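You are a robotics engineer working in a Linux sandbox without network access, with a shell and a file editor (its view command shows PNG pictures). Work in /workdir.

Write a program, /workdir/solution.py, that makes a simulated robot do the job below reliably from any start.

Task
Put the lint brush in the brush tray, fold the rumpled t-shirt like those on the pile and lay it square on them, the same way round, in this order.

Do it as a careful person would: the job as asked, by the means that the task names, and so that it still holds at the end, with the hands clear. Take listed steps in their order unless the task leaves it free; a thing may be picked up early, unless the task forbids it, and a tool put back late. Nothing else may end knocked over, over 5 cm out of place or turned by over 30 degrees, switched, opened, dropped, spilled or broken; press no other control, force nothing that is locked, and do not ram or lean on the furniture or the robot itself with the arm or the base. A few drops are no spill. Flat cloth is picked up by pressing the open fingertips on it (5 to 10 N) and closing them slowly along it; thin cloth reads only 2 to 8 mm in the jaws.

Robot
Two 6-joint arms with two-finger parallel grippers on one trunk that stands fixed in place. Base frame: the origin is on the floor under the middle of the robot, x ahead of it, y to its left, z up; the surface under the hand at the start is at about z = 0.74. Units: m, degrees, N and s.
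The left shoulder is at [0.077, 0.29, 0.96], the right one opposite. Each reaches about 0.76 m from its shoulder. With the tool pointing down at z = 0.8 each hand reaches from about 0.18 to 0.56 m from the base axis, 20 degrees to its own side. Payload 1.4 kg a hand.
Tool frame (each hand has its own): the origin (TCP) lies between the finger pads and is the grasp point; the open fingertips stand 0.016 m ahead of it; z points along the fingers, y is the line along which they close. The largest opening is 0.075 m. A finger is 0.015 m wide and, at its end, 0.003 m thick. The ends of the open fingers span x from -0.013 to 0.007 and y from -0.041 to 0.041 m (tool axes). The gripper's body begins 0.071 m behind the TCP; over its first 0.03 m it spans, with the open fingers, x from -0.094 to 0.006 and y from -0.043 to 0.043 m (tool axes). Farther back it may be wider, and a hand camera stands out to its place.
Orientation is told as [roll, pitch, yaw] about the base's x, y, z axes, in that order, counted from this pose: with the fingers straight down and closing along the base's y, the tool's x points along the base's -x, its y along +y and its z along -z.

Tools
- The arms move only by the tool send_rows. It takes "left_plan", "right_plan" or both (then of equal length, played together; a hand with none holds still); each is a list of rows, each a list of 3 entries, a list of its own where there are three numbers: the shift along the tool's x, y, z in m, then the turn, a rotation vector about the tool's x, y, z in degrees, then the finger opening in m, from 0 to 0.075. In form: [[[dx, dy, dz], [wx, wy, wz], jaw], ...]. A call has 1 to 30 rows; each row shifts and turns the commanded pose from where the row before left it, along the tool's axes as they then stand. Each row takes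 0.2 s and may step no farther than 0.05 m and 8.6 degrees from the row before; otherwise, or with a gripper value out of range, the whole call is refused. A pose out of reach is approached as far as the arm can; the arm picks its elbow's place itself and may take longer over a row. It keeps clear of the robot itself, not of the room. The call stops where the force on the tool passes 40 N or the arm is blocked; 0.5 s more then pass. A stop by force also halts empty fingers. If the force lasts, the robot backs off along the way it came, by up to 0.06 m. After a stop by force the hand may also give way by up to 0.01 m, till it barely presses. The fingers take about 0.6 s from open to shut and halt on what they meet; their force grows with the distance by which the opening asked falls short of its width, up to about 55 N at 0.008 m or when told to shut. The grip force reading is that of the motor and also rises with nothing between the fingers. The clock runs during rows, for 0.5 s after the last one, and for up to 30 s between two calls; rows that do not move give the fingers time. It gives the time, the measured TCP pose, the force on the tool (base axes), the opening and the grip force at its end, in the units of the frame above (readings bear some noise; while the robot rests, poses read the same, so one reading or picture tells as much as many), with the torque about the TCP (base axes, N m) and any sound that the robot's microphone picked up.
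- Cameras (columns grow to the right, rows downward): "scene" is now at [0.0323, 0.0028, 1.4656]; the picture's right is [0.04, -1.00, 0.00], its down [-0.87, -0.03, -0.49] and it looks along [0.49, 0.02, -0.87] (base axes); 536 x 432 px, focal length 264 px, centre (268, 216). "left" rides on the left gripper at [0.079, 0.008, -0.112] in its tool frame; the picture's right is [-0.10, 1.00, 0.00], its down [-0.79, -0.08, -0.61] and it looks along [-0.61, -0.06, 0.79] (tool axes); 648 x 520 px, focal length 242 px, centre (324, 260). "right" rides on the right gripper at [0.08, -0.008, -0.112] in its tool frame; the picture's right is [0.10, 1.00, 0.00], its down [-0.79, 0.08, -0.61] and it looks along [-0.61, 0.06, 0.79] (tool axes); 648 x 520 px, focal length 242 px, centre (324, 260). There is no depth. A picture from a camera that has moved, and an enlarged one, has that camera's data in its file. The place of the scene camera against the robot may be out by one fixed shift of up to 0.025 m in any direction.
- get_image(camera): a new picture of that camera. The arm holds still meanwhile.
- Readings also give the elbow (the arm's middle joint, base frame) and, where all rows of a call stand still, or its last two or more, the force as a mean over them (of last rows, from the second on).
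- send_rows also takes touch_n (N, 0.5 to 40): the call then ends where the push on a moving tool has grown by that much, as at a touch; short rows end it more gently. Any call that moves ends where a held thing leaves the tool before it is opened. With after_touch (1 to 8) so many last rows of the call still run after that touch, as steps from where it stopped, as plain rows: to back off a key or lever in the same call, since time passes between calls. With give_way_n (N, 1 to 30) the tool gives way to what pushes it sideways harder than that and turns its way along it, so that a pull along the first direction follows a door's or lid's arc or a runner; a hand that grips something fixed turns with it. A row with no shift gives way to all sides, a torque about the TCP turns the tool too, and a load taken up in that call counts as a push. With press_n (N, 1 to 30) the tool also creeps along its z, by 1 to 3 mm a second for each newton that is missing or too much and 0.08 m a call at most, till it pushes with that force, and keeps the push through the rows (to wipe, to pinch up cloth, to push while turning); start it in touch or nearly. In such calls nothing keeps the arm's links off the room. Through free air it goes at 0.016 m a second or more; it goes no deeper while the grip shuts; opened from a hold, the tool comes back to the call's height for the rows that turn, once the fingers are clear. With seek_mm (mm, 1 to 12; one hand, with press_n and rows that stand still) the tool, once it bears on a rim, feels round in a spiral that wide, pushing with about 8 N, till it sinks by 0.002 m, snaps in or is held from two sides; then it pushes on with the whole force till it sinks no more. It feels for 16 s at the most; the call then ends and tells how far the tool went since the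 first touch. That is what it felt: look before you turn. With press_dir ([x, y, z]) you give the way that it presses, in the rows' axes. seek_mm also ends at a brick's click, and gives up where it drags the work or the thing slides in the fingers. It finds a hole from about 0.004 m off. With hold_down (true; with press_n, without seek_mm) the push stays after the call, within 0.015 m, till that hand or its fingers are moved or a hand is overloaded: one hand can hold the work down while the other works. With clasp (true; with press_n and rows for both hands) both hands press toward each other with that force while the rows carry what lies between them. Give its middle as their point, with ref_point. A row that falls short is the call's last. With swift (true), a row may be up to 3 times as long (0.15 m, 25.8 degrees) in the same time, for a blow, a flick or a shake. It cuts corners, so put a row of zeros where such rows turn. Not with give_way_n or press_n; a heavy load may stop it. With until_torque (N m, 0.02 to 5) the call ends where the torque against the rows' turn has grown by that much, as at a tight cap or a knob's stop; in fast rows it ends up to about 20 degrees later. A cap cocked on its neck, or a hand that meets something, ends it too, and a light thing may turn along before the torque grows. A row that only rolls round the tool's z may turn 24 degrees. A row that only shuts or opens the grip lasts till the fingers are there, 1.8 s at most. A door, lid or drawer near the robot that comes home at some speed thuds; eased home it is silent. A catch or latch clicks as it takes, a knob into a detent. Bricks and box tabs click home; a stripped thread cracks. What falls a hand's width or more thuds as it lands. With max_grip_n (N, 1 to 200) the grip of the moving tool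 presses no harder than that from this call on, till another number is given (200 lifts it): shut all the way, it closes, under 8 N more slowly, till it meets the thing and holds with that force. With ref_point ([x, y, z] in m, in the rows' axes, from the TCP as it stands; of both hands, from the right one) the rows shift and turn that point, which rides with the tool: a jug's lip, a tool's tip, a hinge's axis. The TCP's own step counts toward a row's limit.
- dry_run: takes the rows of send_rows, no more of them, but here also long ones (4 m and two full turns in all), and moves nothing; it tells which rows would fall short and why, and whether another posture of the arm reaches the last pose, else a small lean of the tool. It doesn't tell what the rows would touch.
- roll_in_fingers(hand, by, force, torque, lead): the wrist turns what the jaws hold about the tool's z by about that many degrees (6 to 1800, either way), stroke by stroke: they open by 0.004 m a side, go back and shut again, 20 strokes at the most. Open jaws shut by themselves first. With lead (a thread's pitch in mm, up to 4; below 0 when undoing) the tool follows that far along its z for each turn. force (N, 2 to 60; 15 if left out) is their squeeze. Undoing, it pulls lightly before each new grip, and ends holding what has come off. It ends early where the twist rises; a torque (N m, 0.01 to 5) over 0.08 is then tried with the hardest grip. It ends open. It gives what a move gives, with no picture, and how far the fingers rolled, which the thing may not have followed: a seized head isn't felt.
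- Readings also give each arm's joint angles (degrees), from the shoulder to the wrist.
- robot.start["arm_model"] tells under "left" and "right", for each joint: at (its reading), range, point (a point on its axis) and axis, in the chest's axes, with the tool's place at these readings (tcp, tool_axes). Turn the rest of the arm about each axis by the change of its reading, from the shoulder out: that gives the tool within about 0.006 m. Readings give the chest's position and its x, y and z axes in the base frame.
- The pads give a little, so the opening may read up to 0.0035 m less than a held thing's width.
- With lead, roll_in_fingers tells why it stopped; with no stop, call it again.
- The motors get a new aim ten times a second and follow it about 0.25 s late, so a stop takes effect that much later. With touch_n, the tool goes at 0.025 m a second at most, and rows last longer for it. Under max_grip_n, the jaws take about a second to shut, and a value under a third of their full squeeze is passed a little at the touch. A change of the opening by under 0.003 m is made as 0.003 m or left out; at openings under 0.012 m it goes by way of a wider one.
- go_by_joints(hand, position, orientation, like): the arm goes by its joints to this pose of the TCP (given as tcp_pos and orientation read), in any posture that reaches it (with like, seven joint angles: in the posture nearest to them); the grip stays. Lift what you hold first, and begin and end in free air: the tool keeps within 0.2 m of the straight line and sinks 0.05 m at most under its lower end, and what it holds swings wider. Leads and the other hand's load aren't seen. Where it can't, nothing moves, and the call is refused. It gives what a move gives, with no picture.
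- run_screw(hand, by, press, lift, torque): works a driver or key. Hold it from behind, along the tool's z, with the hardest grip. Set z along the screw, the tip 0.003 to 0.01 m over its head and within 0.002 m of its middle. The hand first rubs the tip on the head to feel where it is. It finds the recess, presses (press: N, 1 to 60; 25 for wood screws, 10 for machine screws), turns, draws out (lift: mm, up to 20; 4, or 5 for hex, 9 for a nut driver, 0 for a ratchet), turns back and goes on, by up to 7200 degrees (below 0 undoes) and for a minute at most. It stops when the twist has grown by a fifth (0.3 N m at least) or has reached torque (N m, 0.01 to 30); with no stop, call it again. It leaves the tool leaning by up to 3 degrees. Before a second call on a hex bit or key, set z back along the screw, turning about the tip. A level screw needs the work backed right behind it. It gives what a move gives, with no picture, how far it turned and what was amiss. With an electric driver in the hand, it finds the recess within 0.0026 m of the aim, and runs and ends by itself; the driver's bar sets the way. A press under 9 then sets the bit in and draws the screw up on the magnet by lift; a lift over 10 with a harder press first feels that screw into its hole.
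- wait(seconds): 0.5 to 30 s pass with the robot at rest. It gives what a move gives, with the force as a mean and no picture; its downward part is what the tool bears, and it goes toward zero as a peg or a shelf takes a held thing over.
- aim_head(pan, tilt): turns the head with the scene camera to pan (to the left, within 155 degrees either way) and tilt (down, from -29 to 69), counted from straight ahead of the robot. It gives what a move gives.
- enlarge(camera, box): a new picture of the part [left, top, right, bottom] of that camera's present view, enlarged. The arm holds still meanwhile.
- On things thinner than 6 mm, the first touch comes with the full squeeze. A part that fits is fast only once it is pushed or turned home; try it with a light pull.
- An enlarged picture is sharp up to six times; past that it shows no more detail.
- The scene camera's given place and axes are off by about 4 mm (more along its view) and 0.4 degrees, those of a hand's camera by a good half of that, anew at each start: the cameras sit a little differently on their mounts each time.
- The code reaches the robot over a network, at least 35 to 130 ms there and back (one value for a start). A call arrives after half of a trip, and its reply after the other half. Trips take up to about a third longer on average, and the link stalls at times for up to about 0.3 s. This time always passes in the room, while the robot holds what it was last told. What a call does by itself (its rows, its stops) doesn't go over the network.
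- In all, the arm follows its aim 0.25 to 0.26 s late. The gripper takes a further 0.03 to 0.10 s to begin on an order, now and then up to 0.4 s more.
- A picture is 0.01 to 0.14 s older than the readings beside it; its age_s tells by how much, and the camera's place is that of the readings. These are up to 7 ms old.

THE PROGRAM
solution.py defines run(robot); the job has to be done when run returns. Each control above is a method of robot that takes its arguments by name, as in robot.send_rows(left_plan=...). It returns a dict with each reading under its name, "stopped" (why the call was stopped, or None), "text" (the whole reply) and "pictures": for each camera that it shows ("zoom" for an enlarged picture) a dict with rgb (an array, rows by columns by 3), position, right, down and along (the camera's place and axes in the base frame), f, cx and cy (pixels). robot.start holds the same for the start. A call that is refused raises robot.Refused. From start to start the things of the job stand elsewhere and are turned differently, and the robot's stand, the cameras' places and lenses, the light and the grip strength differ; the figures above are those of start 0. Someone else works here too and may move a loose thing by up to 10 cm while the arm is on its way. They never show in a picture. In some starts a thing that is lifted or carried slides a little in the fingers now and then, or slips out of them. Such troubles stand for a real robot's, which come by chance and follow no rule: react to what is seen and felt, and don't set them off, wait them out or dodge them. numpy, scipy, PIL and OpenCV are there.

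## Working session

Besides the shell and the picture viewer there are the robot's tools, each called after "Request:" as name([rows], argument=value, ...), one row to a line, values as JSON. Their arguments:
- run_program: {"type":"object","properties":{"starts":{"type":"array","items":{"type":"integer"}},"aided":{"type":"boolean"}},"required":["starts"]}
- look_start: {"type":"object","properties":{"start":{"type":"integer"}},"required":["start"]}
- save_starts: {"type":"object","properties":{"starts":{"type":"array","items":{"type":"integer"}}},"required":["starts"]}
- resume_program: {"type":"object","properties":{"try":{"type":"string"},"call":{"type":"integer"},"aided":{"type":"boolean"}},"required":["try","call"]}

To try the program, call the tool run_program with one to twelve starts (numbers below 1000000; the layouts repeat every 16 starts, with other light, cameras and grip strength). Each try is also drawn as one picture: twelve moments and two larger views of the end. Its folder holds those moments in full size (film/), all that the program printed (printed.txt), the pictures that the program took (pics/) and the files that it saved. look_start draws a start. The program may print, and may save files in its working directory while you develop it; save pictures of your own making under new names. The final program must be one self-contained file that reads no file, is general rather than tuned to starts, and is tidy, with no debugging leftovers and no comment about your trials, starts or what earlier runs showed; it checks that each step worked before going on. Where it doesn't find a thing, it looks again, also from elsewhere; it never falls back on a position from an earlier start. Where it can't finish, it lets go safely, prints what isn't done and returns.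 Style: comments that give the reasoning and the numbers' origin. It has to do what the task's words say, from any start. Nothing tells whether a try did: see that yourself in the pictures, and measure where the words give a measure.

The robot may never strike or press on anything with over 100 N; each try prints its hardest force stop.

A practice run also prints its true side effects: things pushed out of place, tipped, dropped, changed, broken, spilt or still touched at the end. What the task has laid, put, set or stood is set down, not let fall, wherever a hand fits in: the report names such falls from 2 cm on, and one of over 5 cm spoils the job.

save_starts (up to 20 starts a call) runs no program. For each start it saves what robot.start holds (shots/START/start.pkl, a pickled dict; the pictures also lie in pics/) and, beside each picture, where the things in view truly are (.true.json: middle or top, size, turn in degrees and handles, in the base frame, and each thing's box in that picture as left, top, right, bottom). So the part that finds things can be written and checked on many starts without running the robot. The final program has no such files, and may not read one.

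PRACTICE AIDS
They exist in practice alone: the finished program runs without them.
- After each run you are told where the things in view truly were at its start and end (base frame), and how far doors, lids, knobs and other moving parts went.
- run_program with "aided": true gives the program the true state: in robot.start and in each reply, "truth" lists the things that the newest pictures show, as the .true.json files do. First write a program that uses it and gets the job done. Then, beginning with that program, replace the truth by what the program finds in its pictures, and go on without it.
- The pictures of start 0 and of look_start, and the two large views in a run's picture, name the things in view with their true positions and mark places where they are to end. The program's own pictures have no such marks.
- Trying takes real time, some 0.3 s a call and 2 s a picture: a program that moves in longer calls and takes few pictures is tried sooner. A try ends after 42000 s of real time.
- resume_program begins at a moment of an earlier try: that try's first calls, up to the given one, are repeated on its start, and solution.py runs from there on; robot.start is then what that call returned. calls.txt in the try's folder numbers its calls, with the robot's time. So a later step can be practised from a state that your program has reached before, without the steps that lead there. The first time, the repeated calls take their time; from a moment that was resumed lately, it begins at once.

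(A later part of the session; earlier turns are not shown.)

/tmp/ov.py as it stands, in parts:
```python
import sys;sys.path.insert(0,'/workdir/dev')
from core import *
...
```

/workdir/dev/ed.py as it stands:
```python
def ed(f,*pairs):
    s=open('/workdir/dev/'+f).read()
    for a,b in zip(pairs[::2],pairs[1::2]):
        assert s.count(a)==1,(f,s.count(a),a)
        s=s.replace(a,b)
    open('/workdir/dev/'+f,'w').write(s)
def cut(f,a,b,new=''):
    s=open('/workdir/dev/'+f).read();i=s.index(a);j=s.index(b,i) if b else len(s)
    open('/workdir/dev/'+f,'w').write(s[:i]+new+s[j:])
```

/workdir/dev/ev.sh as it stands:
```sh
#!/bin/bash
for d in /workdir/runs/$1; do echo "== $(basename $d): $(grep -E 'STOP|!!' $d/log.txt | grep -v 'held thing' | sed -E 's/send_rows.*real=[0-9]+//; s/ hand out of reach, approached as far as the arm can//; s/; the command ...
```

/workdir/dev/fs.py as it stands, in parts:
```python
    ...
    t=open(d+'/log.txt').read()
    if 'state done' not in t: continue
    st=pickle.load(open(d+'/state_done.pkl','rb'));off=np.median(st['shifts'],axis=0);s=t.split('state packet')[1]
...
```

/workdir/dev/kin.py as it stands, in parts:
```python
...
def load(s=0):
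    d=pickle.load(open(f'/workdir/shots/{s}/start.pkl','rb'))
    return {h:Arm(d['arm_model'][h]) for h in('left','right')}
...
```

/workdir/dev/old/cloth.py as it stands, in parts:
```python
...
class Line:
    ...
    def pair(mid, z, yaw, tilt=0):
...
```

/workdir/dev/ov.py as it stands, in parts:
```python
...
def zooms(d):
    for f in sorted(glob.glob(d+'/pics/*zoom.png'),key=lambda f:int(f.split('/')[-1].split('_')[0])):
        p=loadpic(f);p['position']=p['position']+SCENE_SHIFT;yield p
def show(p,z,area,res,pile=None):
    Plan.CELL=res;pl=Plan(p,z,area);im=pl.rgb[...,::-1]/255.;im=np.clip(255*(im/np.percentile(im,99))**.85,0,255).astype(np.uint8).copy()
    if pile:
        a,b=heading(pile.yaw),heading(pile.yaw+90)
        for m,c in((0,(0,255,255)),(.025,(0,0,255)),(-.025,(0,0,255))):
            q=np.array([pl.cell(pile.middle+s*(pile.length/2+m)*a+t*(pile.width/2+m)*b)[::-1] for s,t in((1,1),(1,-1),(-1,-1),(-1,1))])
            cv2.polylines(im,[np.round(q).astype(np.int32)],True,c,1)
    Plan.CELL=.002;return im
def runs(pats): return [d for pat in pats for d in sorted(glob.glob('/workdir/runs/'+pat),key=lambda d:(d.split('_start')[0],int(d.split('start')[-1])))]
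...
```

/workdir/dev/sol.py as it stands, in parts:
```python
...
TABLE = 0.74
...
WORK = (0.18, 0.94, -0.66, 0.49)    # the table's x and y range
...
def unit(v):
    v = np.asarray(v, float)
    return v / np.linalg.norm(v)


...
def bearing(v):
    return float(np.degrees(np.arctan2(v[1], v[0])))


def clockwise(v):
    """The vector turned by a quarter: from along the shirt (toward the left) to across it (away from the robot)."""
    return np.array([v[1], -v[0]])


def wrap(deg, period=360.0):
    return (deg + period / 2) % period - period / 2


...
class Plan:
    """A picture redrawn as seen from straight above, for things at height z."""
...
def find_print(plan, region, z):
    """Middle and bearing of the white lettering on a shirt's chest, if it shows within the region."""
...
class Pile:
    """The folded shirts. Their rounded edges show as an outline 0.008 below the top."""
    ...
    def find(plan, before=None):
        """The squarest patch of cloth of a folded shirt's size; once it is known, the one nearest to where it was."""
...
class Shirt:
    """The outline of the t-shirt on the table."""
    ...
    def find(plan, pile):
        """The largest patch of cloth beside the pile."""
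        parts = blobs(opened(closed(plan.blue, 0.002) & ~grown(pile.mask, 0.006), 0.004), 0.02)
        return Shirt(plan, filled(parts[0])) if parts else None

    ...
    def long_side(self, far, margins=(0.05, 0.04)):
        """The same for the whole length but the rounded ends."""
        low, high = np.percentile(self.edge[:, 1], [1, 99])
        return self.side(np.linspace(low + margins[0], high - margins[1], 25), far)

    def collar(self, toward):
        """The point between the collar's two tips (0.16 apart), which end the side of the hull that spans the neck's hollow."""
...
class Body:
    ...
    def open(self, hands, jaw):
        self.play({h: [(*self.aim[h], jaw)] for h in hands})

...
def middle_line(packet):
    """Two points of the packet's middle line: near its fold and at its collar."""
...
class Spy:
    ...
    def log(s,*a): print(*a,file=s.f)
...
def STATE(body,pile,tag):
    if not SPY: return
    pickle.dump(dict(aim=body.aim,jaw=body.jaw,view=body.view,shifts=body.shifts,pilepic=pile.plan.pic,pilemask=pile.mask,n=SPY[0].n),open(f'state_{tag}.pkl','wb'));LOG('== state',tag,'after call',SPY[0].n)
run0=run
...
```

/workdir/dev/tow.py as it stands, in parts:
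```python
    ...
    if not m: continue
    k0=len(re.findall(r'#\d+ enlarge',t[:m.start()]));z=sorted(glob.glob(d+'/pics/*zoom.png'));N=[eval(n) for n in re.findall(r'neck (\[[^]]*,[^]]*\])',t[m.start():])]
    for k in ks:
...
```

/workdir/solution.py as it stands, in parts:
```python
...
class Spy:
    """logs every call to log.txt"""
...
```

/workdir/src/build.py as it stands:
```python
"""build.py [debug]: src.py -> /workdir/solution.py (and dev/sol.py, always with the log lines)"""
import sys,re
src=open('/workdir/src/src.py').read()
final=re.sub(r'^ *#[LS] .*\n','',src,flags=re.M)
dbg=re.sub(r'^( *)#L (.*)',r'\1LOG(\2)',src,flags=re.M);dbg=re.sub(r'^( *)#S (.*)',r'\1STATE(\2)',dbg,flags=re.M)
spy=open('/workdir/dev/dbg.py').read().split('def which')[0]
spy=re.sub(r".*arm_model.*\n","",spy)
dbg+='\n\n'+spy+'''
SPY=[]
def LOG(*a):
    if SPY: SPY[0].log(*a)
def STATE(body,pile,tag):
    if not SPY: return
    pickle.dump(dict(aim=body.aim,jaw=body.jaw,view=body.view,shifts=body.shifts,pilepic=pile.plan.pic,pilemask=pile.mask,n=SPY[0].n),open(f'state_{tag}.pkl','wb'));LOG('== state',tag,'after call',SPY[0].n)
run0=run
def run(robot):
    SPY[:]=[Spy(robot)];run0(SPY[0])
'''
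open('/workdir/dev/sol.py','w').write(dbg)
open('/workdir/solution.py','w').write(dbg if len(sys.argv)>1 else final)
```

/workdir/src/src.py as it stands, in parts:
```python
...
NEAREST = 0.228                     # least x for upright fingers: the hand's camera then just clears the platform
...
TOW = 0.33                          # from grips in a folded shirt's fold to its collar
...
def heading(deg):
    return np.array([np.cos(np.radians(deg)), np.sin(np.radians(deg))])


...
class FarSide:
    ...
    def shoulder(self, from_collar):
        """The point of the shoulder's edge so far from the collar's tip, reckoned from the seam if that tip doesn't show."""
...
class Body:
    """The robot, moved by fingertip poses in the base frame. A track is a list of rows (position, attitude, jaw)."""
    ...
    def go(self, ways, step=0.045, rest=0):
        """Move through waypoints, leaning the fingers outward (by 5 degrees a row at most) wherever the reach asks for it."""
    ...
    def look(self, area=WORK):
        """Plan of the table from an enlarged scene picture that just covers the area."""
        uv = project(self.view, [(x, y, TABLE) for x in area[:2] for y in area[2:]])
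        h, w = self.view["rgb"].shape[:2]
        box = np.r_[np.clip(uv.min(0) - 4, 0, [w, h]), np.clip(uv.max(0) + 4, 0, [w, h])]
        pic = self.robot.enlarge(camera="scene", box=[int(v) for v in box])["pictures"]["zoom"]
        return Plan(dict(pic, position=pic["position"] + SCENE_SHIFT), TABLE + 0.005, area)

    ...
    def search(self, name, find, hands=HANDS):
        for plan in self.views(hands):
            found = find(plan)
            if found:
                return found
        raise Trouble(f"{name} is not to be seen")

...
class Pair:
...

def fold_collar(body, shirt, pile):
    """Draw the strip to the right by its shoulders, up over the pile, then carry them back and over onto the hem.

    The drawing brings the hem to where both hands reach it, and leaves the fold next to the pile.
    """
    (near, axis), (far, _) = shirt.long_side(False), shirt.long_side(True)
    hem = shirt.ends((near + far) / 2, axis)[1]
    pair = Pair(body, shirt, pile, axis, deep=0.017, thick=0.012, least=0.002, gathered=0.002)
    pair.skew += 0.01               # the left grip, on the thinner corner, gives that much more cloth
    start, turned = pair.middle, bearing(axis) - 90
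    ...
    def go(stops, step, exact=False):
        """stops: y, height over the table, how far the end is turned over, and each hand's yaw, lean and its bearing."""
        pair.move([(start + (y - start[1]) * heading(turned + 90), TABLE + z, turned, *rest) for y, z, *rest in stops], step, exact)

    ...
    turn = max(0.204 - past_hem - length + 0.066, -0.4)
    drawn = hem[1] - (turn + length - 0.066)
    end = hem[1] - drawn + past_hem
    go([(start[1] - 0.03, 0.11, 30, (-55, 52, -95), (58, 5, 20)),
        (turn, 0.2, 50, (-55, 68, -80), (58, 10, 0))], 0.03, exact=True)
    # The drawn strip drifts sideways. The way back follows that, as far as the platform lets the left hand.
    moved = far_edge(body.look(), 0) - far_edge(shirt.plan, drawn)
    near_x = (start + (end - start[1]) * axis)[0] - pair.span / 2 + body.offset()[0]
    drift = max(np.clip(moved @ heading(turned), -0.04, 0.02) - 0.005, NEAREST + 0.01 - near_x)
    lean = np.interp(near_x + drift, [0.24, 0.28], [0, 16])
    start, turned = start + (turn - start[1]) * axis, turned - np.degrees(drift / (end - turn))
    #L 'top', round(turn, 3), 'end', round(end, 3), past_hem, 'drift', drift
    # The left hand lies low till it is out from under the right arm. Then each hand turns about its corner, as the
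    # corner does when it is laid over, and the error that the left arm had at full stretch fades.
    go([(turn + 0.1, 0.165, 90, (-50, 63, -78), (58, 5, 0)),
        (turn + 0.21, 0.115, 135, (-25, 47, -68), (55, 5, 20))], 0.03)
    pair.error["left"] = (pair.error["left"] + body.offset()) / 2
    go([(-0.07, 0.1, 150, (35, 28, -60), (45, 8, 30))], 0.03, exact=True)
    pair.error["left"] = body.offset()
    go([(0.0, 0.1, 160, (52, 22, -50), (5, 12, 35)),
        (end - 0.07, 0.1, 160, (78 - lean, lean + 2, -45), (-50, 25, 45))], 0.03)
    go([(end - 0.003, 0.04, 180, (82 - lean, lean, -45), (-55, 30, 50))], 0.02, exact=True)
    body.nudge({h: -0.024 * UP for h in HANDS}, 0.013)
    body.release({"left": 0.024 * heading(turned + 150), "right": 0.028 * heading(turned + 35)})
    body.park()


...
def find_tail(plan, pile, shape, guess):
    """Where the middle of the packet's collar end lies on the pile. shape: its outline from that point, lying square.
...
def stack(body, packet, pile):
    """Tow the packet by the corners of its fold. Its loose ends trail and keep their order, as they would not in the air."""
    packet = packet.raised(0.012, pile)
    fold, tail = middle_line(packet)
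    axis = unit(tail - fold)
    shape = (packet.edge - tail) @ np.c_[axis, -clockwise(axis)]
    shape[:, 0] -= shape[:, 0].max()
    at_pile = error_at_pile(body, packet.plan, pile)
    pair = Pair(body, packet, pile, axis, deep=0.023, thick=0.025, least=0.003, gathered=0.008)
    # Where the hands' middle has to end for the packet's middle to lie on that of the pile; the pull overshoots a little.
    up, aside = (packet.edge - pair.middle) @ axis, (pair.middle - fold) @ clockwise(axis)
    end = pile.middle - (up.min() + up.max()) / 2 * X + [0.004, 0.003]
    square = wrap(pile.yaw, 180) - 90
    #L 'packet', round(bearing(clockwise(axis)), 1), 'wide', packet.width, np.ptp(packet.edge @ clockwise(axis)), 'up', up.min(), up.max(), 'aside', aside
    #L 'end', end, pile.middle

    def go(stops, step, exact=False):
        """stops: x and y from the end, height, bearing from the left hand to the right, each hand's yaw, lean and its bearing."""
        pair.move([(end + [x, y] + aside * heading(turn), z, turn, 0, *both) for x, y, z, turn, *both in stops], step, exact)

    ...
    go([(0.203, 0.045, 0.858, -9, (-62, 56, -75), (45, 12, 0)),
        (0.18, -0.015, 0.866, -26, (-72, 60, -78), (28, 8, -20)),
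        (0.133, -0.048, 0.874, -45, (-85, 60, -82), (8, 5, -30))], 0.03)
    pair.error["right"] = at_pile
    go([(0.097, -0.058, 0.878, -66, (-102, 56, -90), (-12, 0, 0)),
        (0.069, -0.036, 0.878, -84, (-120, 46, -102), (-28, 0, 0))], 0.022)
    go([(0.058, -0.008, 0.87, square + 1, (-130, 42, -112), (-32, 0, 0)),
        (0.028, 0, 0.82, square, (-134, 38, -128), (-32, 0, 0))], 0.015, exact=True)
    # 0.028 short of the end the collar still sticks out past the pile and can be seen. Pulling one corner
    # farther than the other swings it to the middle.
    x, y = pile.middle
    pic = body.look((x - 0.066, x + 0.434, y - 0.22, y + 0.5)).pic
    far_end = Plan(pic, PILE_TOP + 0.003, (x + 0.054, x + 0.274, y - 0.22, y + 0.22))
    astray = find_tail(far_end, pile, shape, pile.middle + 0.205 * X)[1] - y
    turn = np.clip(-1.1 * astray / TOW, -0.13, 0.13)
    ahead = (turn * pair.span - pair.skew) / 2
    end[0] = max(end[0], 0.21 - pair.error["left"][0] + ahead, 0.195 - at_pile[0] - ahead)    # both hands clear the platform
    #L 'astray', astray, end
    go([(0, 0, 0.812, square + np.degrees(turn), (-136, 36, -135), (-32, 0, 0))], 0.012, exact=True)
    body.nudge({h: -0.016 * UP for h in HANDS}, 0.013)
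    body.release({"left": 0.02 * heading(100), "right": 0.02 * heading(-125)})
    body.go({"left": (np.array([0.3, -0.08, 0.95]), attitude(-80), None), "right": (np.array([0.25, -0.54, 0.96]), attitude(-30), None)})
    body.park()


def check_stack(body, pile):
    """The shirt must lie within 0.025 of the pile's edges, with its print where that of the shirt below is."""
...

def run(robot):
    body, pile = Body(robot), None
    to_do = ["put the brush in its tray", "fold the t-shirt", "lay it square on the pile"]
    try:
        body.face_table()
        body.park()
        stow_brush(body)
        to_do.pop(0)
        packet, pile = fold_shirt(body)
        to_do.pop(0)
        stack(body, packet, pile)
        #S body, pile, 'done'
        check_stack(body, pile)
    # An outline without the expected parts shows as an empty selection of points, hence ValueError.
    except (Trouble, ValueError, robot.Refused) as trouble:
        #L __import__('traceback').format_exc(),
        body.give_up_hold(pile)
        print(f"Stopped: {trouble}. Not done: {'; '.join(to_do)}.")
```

View /workdir/view/a.png

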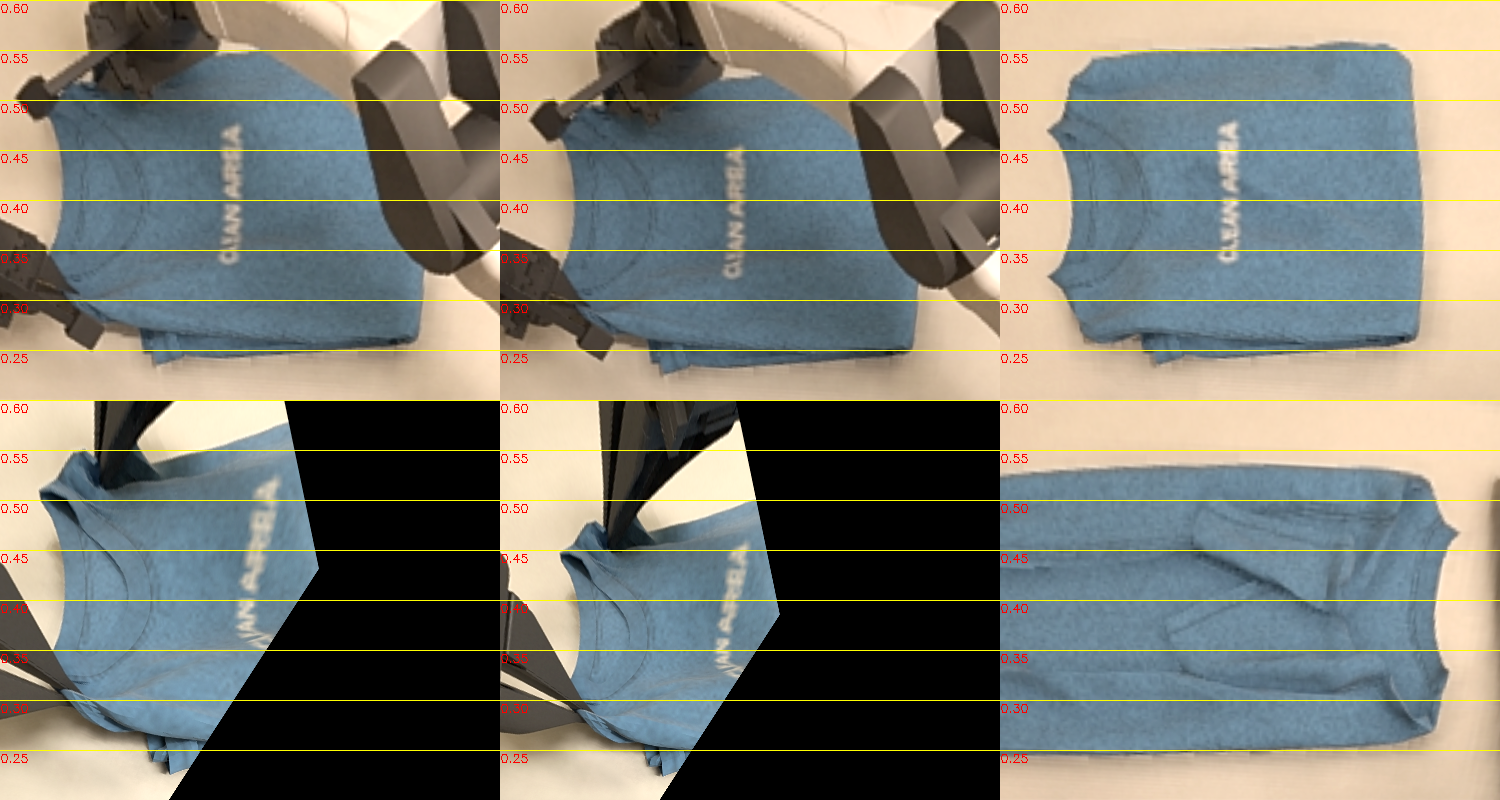

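```bash
cd /workdir/dev; cat > /tmp/h2.py <<'E'
import sys,re;sys.path.insert(0,'/workdir/dev')
from ov import *
mm=lambda *a:' '.join('%4d'%round(1000*v) for v in np.hstack(a))
ims=[]
for d in runs(sys.argv[1:]):
    t=open(d+'/log.txt').read();Z=list(zooms(d))
    if 'state done' not in t: continue
    K=lambda tag:len(re.findall(r'#\d+ enlarge',t.split('== state '+tag)[0]))
    pile=Pile.find(Plan(Z[0],.745,WORK))
    s=Shirt.find(Plan(Z[K('strip')],.745,WORK),pile);n,ax=s.long_side(0);ac=clockwise(ax);col=s.collar(-ax)
    P=Shirt.find(Plan(Z[K('packet')],.745,WORK),pile)
    pp,b=find_print(P.plan,P.mask,TABLE+.03)
    n2,a2=P.long_side(0);f,tl=middle_line(P);a=unit(tl-f)
    u=(P.edge-pp)@a;c=(P.edge-pp)@clockwise(a)
    k=(u>0)&(u<.11);c2=P.collar(a)
    print(d[-2:],'neck',mm((col-n)@ac),'print-near',mm(-c[k].min(),-c[abs(u)<.01].min()),'far-print',mm(c[k].max()),'col-print',mm((c2-pp)@clockwise(a),(c2-pp)@a),'axes',round(bearing(ax)-90,1),round(bearing(a)-90,1),round(bearing(a2)-90,1),round(wrap(b,180),1))
    im=show(Z[K('packet')],.752,(.19,.59,-.2,.27),.47/256);cv2.putText(im,d[-2:]+' %d'%(-1000*c[k].min()),(2,12),0,.45,(0,0,0),1);ims.append(im)
ims+=[ims[0]*0]*(-len(ims)%6)
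cv2.imwrite('/workdir/view/a.png',np.vstack([np.hstack(ims[i:i+6]) for i in range(0,len(ims),6)]))
E
python3 /tmp/h2.py '061*' '063*' '064*'
```

```text
37 neck  144 print-near  149  138 far-print  140 col-print    5  175 axes 3.3 4.4 3.7 4.5
38 neck  145 print-near  141  139 far-print  149 col-print   16  172 axes 4.7 8.1 7.6 7.5
39 neck  122 print-near  124  123 far-print  158 col-print   19  182 axes 3.4 7.2 6.6 4.6
40 neck  131 print-near  128  126 far-print  161 col-print   16  178 axes 1.8 1.9 1.8 -0.1
41 neck  131 print-near  123  124 far-print  159 col-print   20  178 axes 3.1 7.0 4.0 5.2
42 neck  124 print-near  136  135 far-print  179 col-print   18  173 axes 2.3 5.0 4.3 3.1
43 neck  135 print-near  133  132 far-print  150 col-print   10  179 axes 2.1 4.9 5.3 3.5
44 neck  132 print-near  140  139 far-print  140 col-print   -1  184 axes 2.1 5.8 1.5 5.1
45 neck  131 print-near  125  126 far-print  161 col-print   17  179 axes 0.8 2.5 -0.8 1.4
46 neck  143 print-near  145  141 far-print  155 col-print   10  183 axes 1.7 0.2 1.0 -2.4
47 neck  129 print-near  133  133 far-print  146 col-print   10  184 axes 1.8 5.8 4.2 5.4
48 neck  135 print-near  123  124 far-print  160 col-print   18  174 axes 1.0 5.0 2.4 2.5
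49 neck  132 print-near  135  133 far-print  159 col-print    5  182 axes 1.3 3.7 3.3 3.2
50 neck  142 print-near  136  137 far-print  151 col-print   10  165 axes 2.5 6.7 2.8 6.8
51 neck  137 print-near  157  151 far-print  154 col-print    2  177 axes 1.2 0.5 1.7 0.4
52 neck  144 print-near  146  146 far-print  151 col-print    6  183 axes 0.3 3.5 1.8 3.6
53 neck  143 print-near  132  133 far-print  150 col-print   10  182 axes 2.8 6.2 3.3 4.8
```

View /workdir/view/a.png

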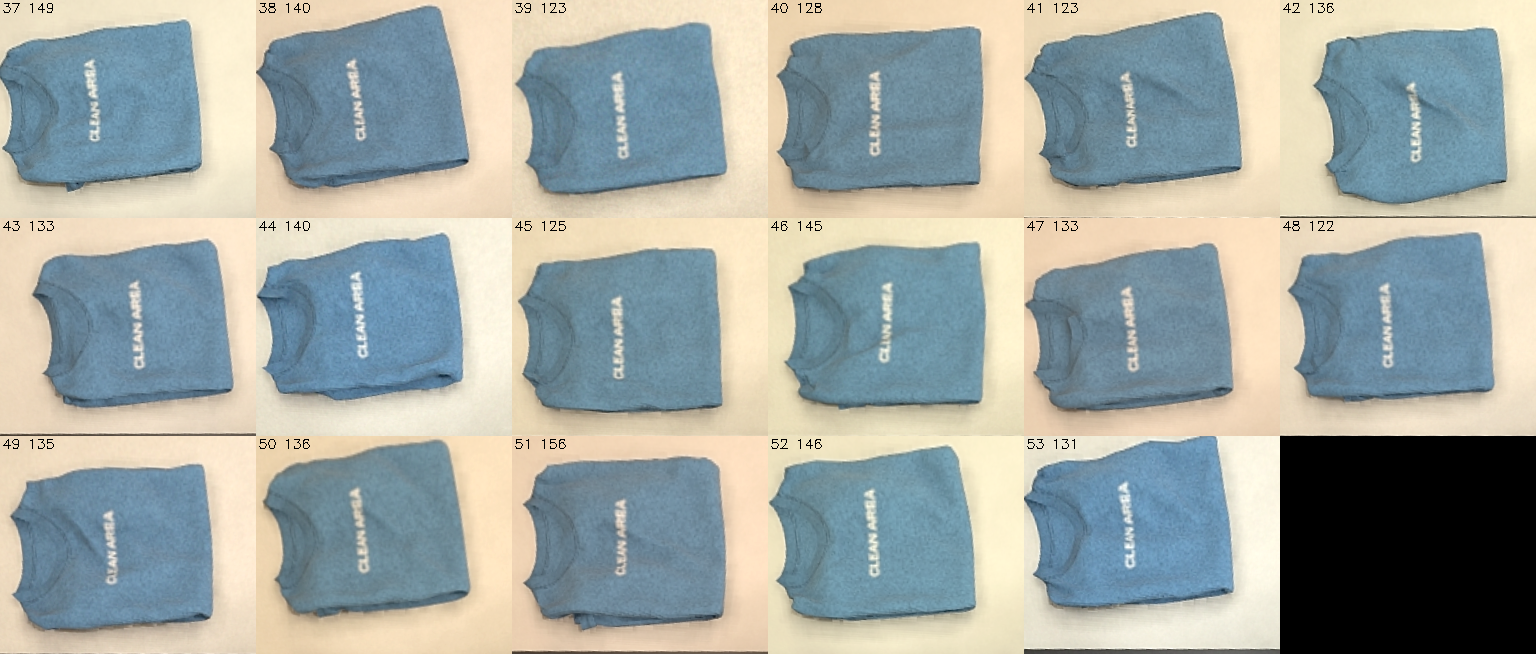

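```bash
cd /workdir/dev; cat dbg.py; ls -t | head -20; ls /workdir/src; ls /workdir/runs/064_start51
```

```text
import sys,time,pickle,json,numpy as np
class Spy:
    """logs every call to log.txt"""
    def __init__(s,robot):
        s._r=robot;s.Refused=robot.Refused;s.start=dict(robot.start);s.n=0;s.t0=time.time();s.truth=robot.start.get('truth')
        s.f=open('log.txt','w',buffering=1)
        if 'arm_model' not in s.start: s.start['arm_model']=pickle.load(open('/workdir/shots/0/start.pkl','rb'))['arm_model']
        s.body=None
    def log(s,*a): print(*a,file=s.f)
    def state(s,body,tag): state(body,tag)
    def shirt(s):
        for t in s.truth or []:
            if t['name']=='cleanroom t-shirt': return t
    def __getattr__(s,name):
        fn=getattr(s._r,name)
        def call(**kw):
            r=fn(**kw);s.n+=1
            if r.get('truth'): s.truth=r['truth']
            o={k:(len(v) if 'plan' in k else v) for k,v in kw.items()}
            s.log(f'#{s.n} {name} {o} t={r.get("clock")} real={time.time()-s.t0:.0f}',*(['STOP',r['stopped']] if r.get('stopped') else []),*[f'!!{k}: {v}' for k,v in r.items() if 'reach' in k or 'sound' in k or 'short' in k])
            if name=='send_rows':
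                for h in('left','right'):
                    if h+'_plan' in kw: s.log('     ',h[0],r[h+'_tcp_pos'],r[h+'_orientation'],'F',r[h+'_wrist_force'],'w',r[h+'_width'],'g',r[h+'_gripper_force'])
            if name in('enlarge','get_image') and kw['camera']=='scene' and r.get('truth') and s.shirt():
                t=s.shirt();s.log('      shirt',t.get('own_corners'),'neck',t.get('neck'),'open',t.get('lies_open'),'top',t.get('top_z'));s.log('      things-corners',t.get('corners'),t.get('centre'))
            if name=='enlarge' and r.get('truth'): s.log('      things',[(t['name'][:10],t.get('centre') or t.get('top'),t.get('yaw'),t.get('tilt'),t.get('size')) for t in r['truth'] if t['name']!='cleanroom t-shirt'])
            return r
        return call
def which(robot):
    import os
    return int(os.getcwd().split('start')[-1].split('_')[0])
def state(body,tag):
    pickle.dump(dict(aim=body.aim,jaw=body.jaw,view=body.view,shifts=body.shifts,pile=getattr(body,"pile",None),n=body.robot.n),open(f'state_{tag}.pkl','wb'));body.robot.log('== state',tag,'after call',body.robot.n)
def restore(body,path):
    d=pickle.load(open(path,'rb'));body.aim=d['aim'];body.jaw=d['jaw'];body.view=d["view"];body.shifts=d.get("shifts",[np.array([0,.003])]*3);body.pile=d["pile"]
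sol.py
ev.sh
ov.py
sol_dev.txt
__pycache__
fold.py
fs.py
shape.py
core.py
brush.py
sim.py
bs.py
dbg.py
cloth.py
tow.py
raw.sh
fin.py
main.py
ed.py
old
build.py
src.py
calls.txt
film
film.png
log.txt
pics
printed.txt
solution.py
state_brush.pkl
state_done.pkl
state_down0.pkl
state_down1.pkl
state_down2.pkl
state_packet.pkl
state_strip.pkl
```

```bash
cd /workdir/dev; cp ../src/src.py old/src_064.py; cat > /tmp/e.py <<'E'
from ed import *
ed('../src/src.py',
'''def fold_collar(body, shirt, pile):
''','''def hem_showing(held, strip):
    """By how much the hem's near corner shows beside the chest that is held over it, told from the print in the chest's middle."""
    near, axis = strip.long_side(False)
    collar, words = strip.collar(-axis), find_print(held.plan, held.mask, TABLE + 0.03)
    if collar is None or not words:
        return 0.0
    # Where both halves lie flush, the edge is 0.129 from the print, and a little more with a wide near shoulder.
    flush = 0.129 + ((collar - near) @ clockwise(axis) - 0.135) / 2
    rel = held.edge - words[0]
    return -(rel[(rel @ axis > 0) & (rel @ axis < 0.11)] @ clockwise(axis)).min() - flush


def fold_collar(body, shirt, pile):
''',
'''    drift = max(np.clip(moved @ heading(turned), -0.04, 0.02) - 0.005, NEAREST + 0.01 - near_x)
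    lean = np.interp(near_x + drift, [0.24, 0.28], [0, 16])
''','''    drift = max(np.clip(moved @ heading(turned), -0.04, 0.02) - 0.006, NEAREST + 0.01 - near_x)
    near_x += drift
''',
'''    go([(0.0, 0.1, 160, (52, 22, -50), (5, 12, 35)),
        (end - 0.07, 0.1, 160, (78 - lean, lean + 2, -45), (-50, 25, 45))], 0.03)
    go([(end - 0.003, 0.04, 180, (82 - lean, lean, -45), (-55, 30, 50))], 0.02, exact=True)
''','''
    def lay_over(via):
        lean = np.interp(near_x, [0.24, 0.28], [0, 16])
        go([via, (end - 0.07, 0.1, 160, (78 - lean, lean + 2, -45), (-50, 25, 45))], 0.03)
        go([(end - 0.003, 0.04, 180, (82 - lean, lean, -45), (-55, 30, 50))], 0.02, exact=True)

    lay_over((0.0, 0.1, 160, (52, 22, -50), (5, 12, 35)))
    # If the hem shows, the chest is lifted off it and laid nearer. Over the hem it follows three quarters of the hands' way.
    held = body.search("the t-shirt", lambda plan: Shirt.find(plan, pile), hands=())
    nearer = min(hem_showing(held, shirt) / 0.75, 0.03, near_x - NEAREST - 0.01)
    #L 'hem shows', hem_showing(held, shirt), nearer
    if nearer > 0.012:
        go([(end - 0.07, 0.14, 160, (62, 18, -45), (-50, 25, 45))], 0.03)
        start, near_x = start - nearer * heading(turned), near_x - nearer
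        lay_over((end - 0.11, 0.17, 160, (58, 20, -48), (-35, 22, 42)))
''',
'''    # Where the hands' middle has to end for the packet's middle to lie on that of the pile; the pull overshoots a little.
''','''    # Where the hands' middle has to end for the packet's middle to lie on that of the pile. The fold, held up
    # in the jaws, rolls out by 0.012 toward the robot when it is let go.
''',
'''/ 2 * X + [0.004, 0.003]''','''/ 2 * X + [0.012, 0.003]''',
'''    # 0.028 short of the end the collar still sticks out past the pile and can be seen. Pulling one corner
    # farther than the other swings it to the middle.
''','''    # 0.028 short of the end the collar still sticks out past the pile, and tells how far there is left to go.
    # Pulling one corner ahead of the other swings it to the middle; then the other corner catches up.
''',
'''    astray = find_tail(far_end, pile, shape, pile.middle + 0.205 * X)[1] - y
    turn = np.clip(-1.1 * astray / TOW, -0.13, 0.13)
''','''    due = pile.middle + (np.ptp(up) / 2 + 0.024) * X
    astray = find_tail(far_end, pile, shape, due) - due
    end[0] -= np.clip(astray[0], -0.015, 0.018)
    turn = np.clip(-1.1 * astray[1] / TOW, -0.13, 0.13)
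''')
E
python3 /tmp/e.py 2>&1 || (cd /workdir/dev; PYTHONPATH=. python3 /tmp/e.py); grep -h '^astray' ../runs/06[134]*/log.txt; grep -h '^end' ../runs/06[134]*/log.txt
```

```text
Traceback (most recent call last):
  File "/tmp/e.py", line 1, in <module>
    from ed import *
ModuleNotFoundError: No module named 'ed'
astray 0.044999999999999984 [ 0.22074035 -0.38391376]
astray 0.0 [ 0.21608366 -0.39058386]
astray 0.015000000000000013 [ 0.21704521 -0.39344489]
astray 0.018000000000000016 [ 0.21021367 -0.39834528]
astray 0.02100000000000002 [ 0.22016265 -0.40122787]
astray 0.006000000000000005 [ 0.23500645 -0.39215289]
astray -0.006000000000000005 [ 0.23847215 -0.39729431]
astray 0.018000000000000016 [ 0.21835096 -0.39361319]
astray 0.01200000000000001 [ 0.2184007  -0.39256116]
astray 0.044999999999999984 [ 0.2256012  -0.40095779]
astray 0.01200000000000001 [ 0.21907476 -0.40129144]
astray 0.035999999999999976 [ 0.22082577 -0.39055219]
astray 0.02100000000000002 [ 0.21992648 -0.39729254]
astray -0.01200000000000001 [ 0.22664128 -0.38653845]
astray 0.01200000000000001 [ 0.23331334 -0.38567154]
astray 0.04200000000000004 [ 0.22608475 -0.38556677]
astray 0.04199999999999998 [ 0.23303434 -0.39738159]
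end [ 0.22074035 -0.38391376] [ 0.36240097 -0.38691376]
end [ 0.21608366 -0.39058386] [ 0.35245868 -0.39358386]
end [ 0.21704521 -0.39344489] [ 0.36118417 -0.39644489]
end [ 0.20588451 -0.39834528] [ 0.35469281 -0.40134528]
end [ 0.22016265 -0.40122787] [ 0.3662384  -0.40422787]
end [ 0.23500645 -0.39215289] [ 0.368789   -0.39515289]
end [ 0.23847215 -0.39729431] [ 0.37284894 -0.40029431]
end [ 0.21835096 -0.39361319] [ 0.36124347 -0.39661319]
end [ 0.2184007  -0.39256116] [ 0.36431793 -0.39556116]
end [ 0.2256012  -0.40095779] [ 0.36492932 -0.40395779]
end [ 0.21907476 -0.40129144] [ 0.35941101 -0.40429144]
end [ 0.22082577 -0.39055219] [ 0.3622999  -0.39355219]
end [ 0.21992648 -0.39729254] [ 0.36414325 -0.40029254]
end [ 0.22664128 -0.38653845] [ 0.35739188 -0.38953845]
end [ 0.23331334 -0.38567154] [ 0.36780246 -0.38867154]
end [ 0.22608475 -0.38556677] [ 0.36225989 -0.38856677]
end [ 0.23303434 -0.39738159] [ 0.37682751 -0.40038159]
```

```bash
cd /workdir/dev; cat > /tmp/e.py <<'E'
from ed import *
ed('../src/src.py',
'''    ahead = (turn * pair.span - pair.skew) / 2
    end[0] = max(end[0], 0.21 - pair.error["left"][0] + ahead, 0.195 - at_pile[0] - ahead)    # both hands clear the platform
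    #L 'astray', astray, end
    go([(0, 0, 0.812, square + np.degrees(turn), (-136, 36, -135), (-32, 0, 0))], 0.012, exact=True)
''','''    #L 'astray', astray[1], end, astray[0]
    for part in (1, 0.2) if abs(turn) > 0.03 else (1,):
        ahead = (part * turn * pair.span - pair.skew) / 2
        least = max(0.21 - pair.error["left"][0] + ahead, 0.195 - at_pile[0] - ahead) - end[0]    # both hands clear the platform
        x = max((part - 1) * abs(turn) * pair.span / 2, least)
        go([(x, 0, 0.812, square + np.degrees(part * turn), (-136, 36, -135), (-32, 0, 0))], 0.012, exact=True)
''')
E
PYTHONPATH=. python3 /tmp/e.py
cat > res.py <<'E'
"""res.py run tag : debug solution that resumes from that state"""
import sys,os,re
os.system('python3 /workdir/src/build.py debug')
run,tag=sys.argv[1:3]
print(re.findall(r'== state %s after call \d+'%tag,open(f'/workdir/runs/{run}/log.txt').read()))
open('/workdir/solution.py','a').write(f'''
def run(robot):
    SPY[:]=[Spy(robot)];r=SPY[0];r.start['arm_model']=pickle.load(open('/workdir/shots/0/start.pkl','rb'))['arm_model']
    d=pickle.load(open('/workdir/runs/{run}/state_{tag}.pkl','rb'))
    body=Body(r);body.aim=d['aim'];body.jaw=d['jaw'];body.view=d['view'];body.shifts=d['shifts']
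    pile=Pile(Plan(d['pilepic'],.745,WORK),d['pilemask'])
    if '{tag}'=='strip':
        STATE(body,pile,'strip')
        fold_collar(body,Shirt.find(body.look(),pile),pile)
    STATE(body,pile,'packet')
    plan=body.look();pile=Pile.find(plan,pile) or pile
    stack(body,Shirt.find(plan,pile),pile);STATE(body,pile,'done')
    try: check_stack(body,pile)
    except Trouble as t: print(t)
''')
E
python3 res.py 064_start51 strip
```

```text
['== state strip after call 122']
```

Request:
resume_program(try="064_start51", call=122)

```text
start 51: the program ran to its end; ended at 361 s after 85 calls; force stops 0; side effects: none; picture: runs/066_start51/film.png
truly, at the start (base frame, m): lint brush middle [0.41, 0.292, 0.752], turned 5.0 degrees; cleanroom t-shirt middle [0.451, -0.041, 0.754], its own corners (two of the hem, then the upper outer ends) [[0.212, 0.164, 0.742], [0.201, -0.19, 0.764], [0.577, -0.237, 0.743], [0.594, 0.231, 0.747]], the middle of its top edge [0.597, -0.049, 0.77], 44% lying open; folded cleanroom t-shirt middle [0.367, -0.396, 0.769], turned -89.0 degrees; folded cleanroom t-shirt middle [0.385, -0.403, 0.749], turned -91.0 degrees
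truly, at the end (base frame, m): lint brush middle [0.689, -0.34, 0.756], turned -91.0 degrees; brush tray top [0.685, -0.365, 0.744], turned -86.0 degrees; cleanroom t-shirt middle [0.341, -0.394, 0.793], its own corners (two of the hem, then the upper outer ends) [[0.443, -0.316, 0.785], [0.434, -0.436, 0.789], [0.337, -0.433, 0.784], [0.431, -0.353, 0.791]], the middle of its top edge [0.53, -0.384, 0.781], 30% lying open; folded cleanroom t-shirt middle [0.367, -0.396, 0.769], turned -89.0 degrees; folded cleanroom t-shirt middle [0.385, -0.403, 0.749], turned -91.0 degrees
The t-shirt lies on the pile: it passes the pile's edges by 2.3 cm and its print is 1.0 cm off.
```

```bash
cd /workdir/dev; grep -E '^(hem|top|astray|end|packet|pair|at pile)|STOP|!!' ../runs/066_start51/log.txt | cut -c1-250; cat > zz.py <<'E'
import sys
from ov import *
rows=[]
for d in runs(sys.argv[2:]):
    Z=list(zooms(d))[-int(sys.argv[1]):]
    ims=[show(z,.76,(.14,.64,-.6,.3),.9/510) for z in Z];ims+=[ims[0]*0]*(-len(ims)%3)
    rows+=[np.hstack(ims[i:i+3]) for i in range(0,len(ims),3)]
cv2.imwrite('/workdir/view/a.png',np.vstack(rows))
E
python3 zz.py 6 '066*'
```

```text
pair [ 0.29876504 -0.16997244] [ 0.49751259 -0.14875454] 0.19715851533557438 -0.01693138182394224 {'left': array([-0.01088583, -0.01245913]), 'right': array([ 0.00593884, -0.00069023])}
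top -0.4 end 0.211 0.06666740158173687 drift -0.002818391624917136
hem shows 0.019664538044710744 0.026219384059614326
at pile [-0.01617328 -0.02437312] 0.011693155477115774
#55 send_rows {'left_plan': 3} t=310.6 real=618 STOP stopped in row 3 (left hand): the held thing left the tool; the commanded pose is now the measured one
#67 send_rows {'right_plan': 3} t=329.2 real=859 STOP stopped in row 3 (right hand): the held thing left the tool; the commanded pose is now the measured one
pair [ 0.29153495 -0.09039295] [ 0.50950439 -0.0705337 ] 0.21087225588157085 3.178077931585275e-05 {'left': array([-0.01512583, -0.00685649]), 'right': array([-0.00187114, -0.0001259 ])}
packet 5.2 wide 0.30000765991210937 0.3032568472597697 up -0.0388034121695979 0.33261931977187953 aside 0.002996864939019337
end [ 0.23289435 -0.38565576] [ 0.36780231 -0.38865576]
astray 0.035999999999999976 [ 0.23689435 -0.38565576] -0.0040000000000000036
```

View /workdir/view/a.png

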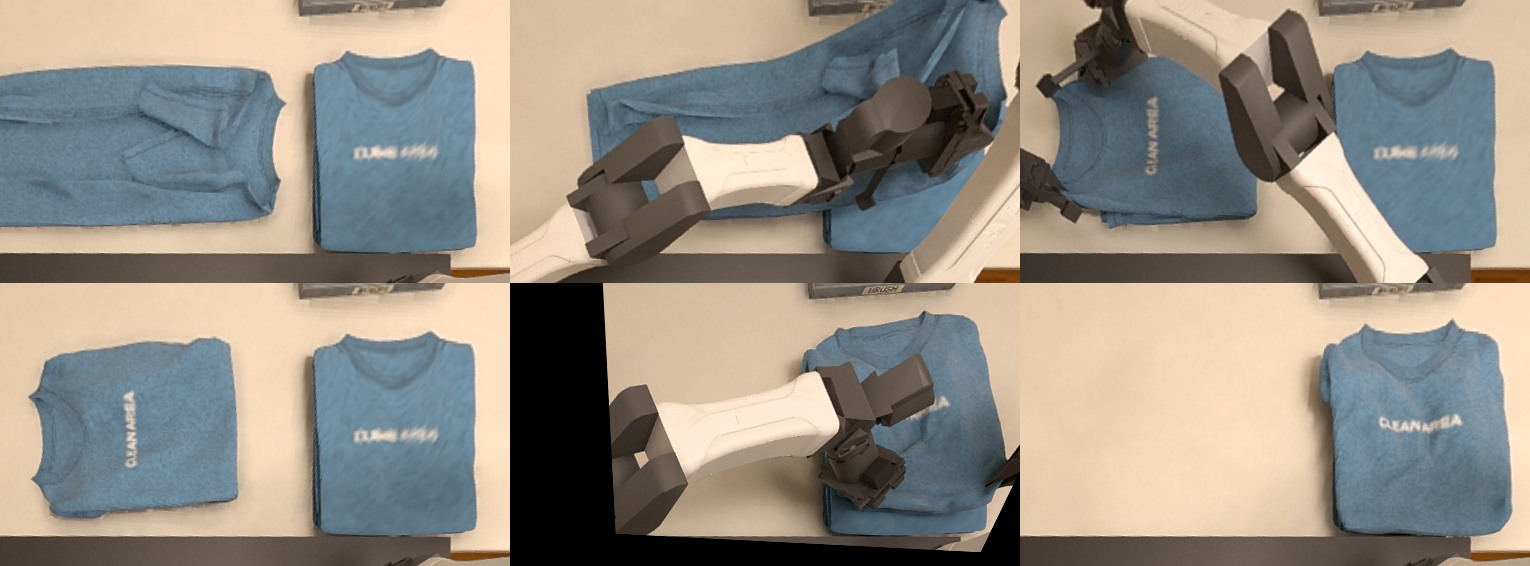

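View /workdir/runs/066_start51/film.png

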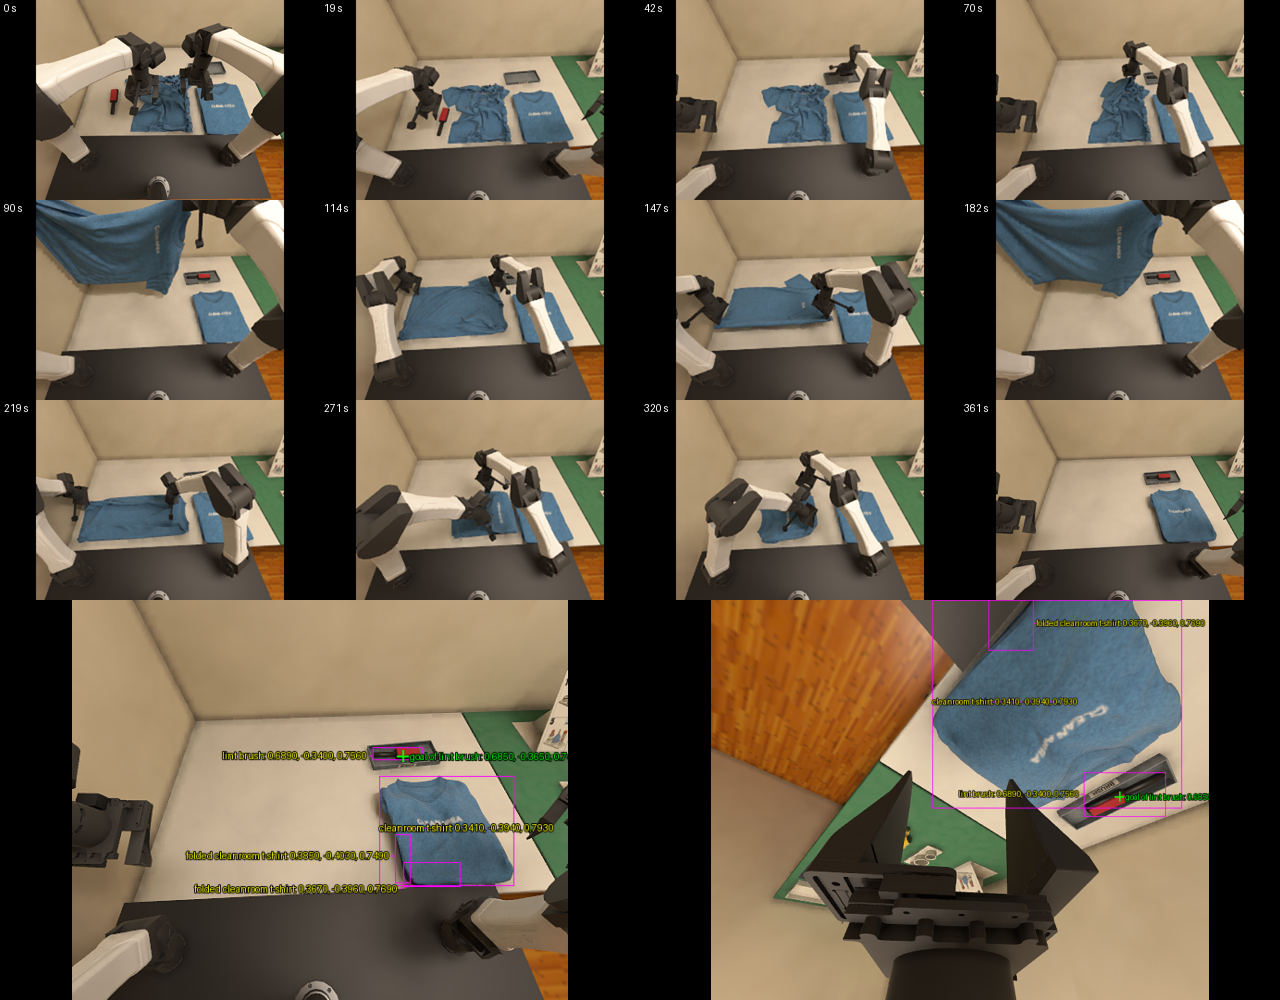

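```bash
cd /workdir/dev; python3 /tmp/h2.py '066*'; python3 /tmp/k.py '066*'; cat > big.py <<'E'
"""big.py pattern...: packet and end, large, 3 runs per row"""
import sys
from ov import *
cols=[]
for d in runs(sys.argv[1:]):
    Z=list(zooms(d));pile=Pile.find(Plan(Z[0],.745,WORK));pile=Pile.find(Plan(Z[-3],.745,WORK),pile) or pile
    cols.append(np.vstack([show(Z[-3],.752,(.19,.59,-.23,.27),.5/500),show(Z[-1],.79,(.14,.6,-.62,-.18),.44/500,pile)]))
cv2.imwrite('/workdir/view/a.png',np.hstack(cols))
E
python3 big.py 064_start51 '066*'
```

```text
51 neck  137 print-near  141  133 far-print  161 col-print   10  178 axes 1.2 5.3 5.5 2.0
51 bump    1 drift   -3 near  145  149  142  142 far  147  149  154  151 col    0 | len  371 tail   -9 lim    4 final   -6 errs  -15  -16
```

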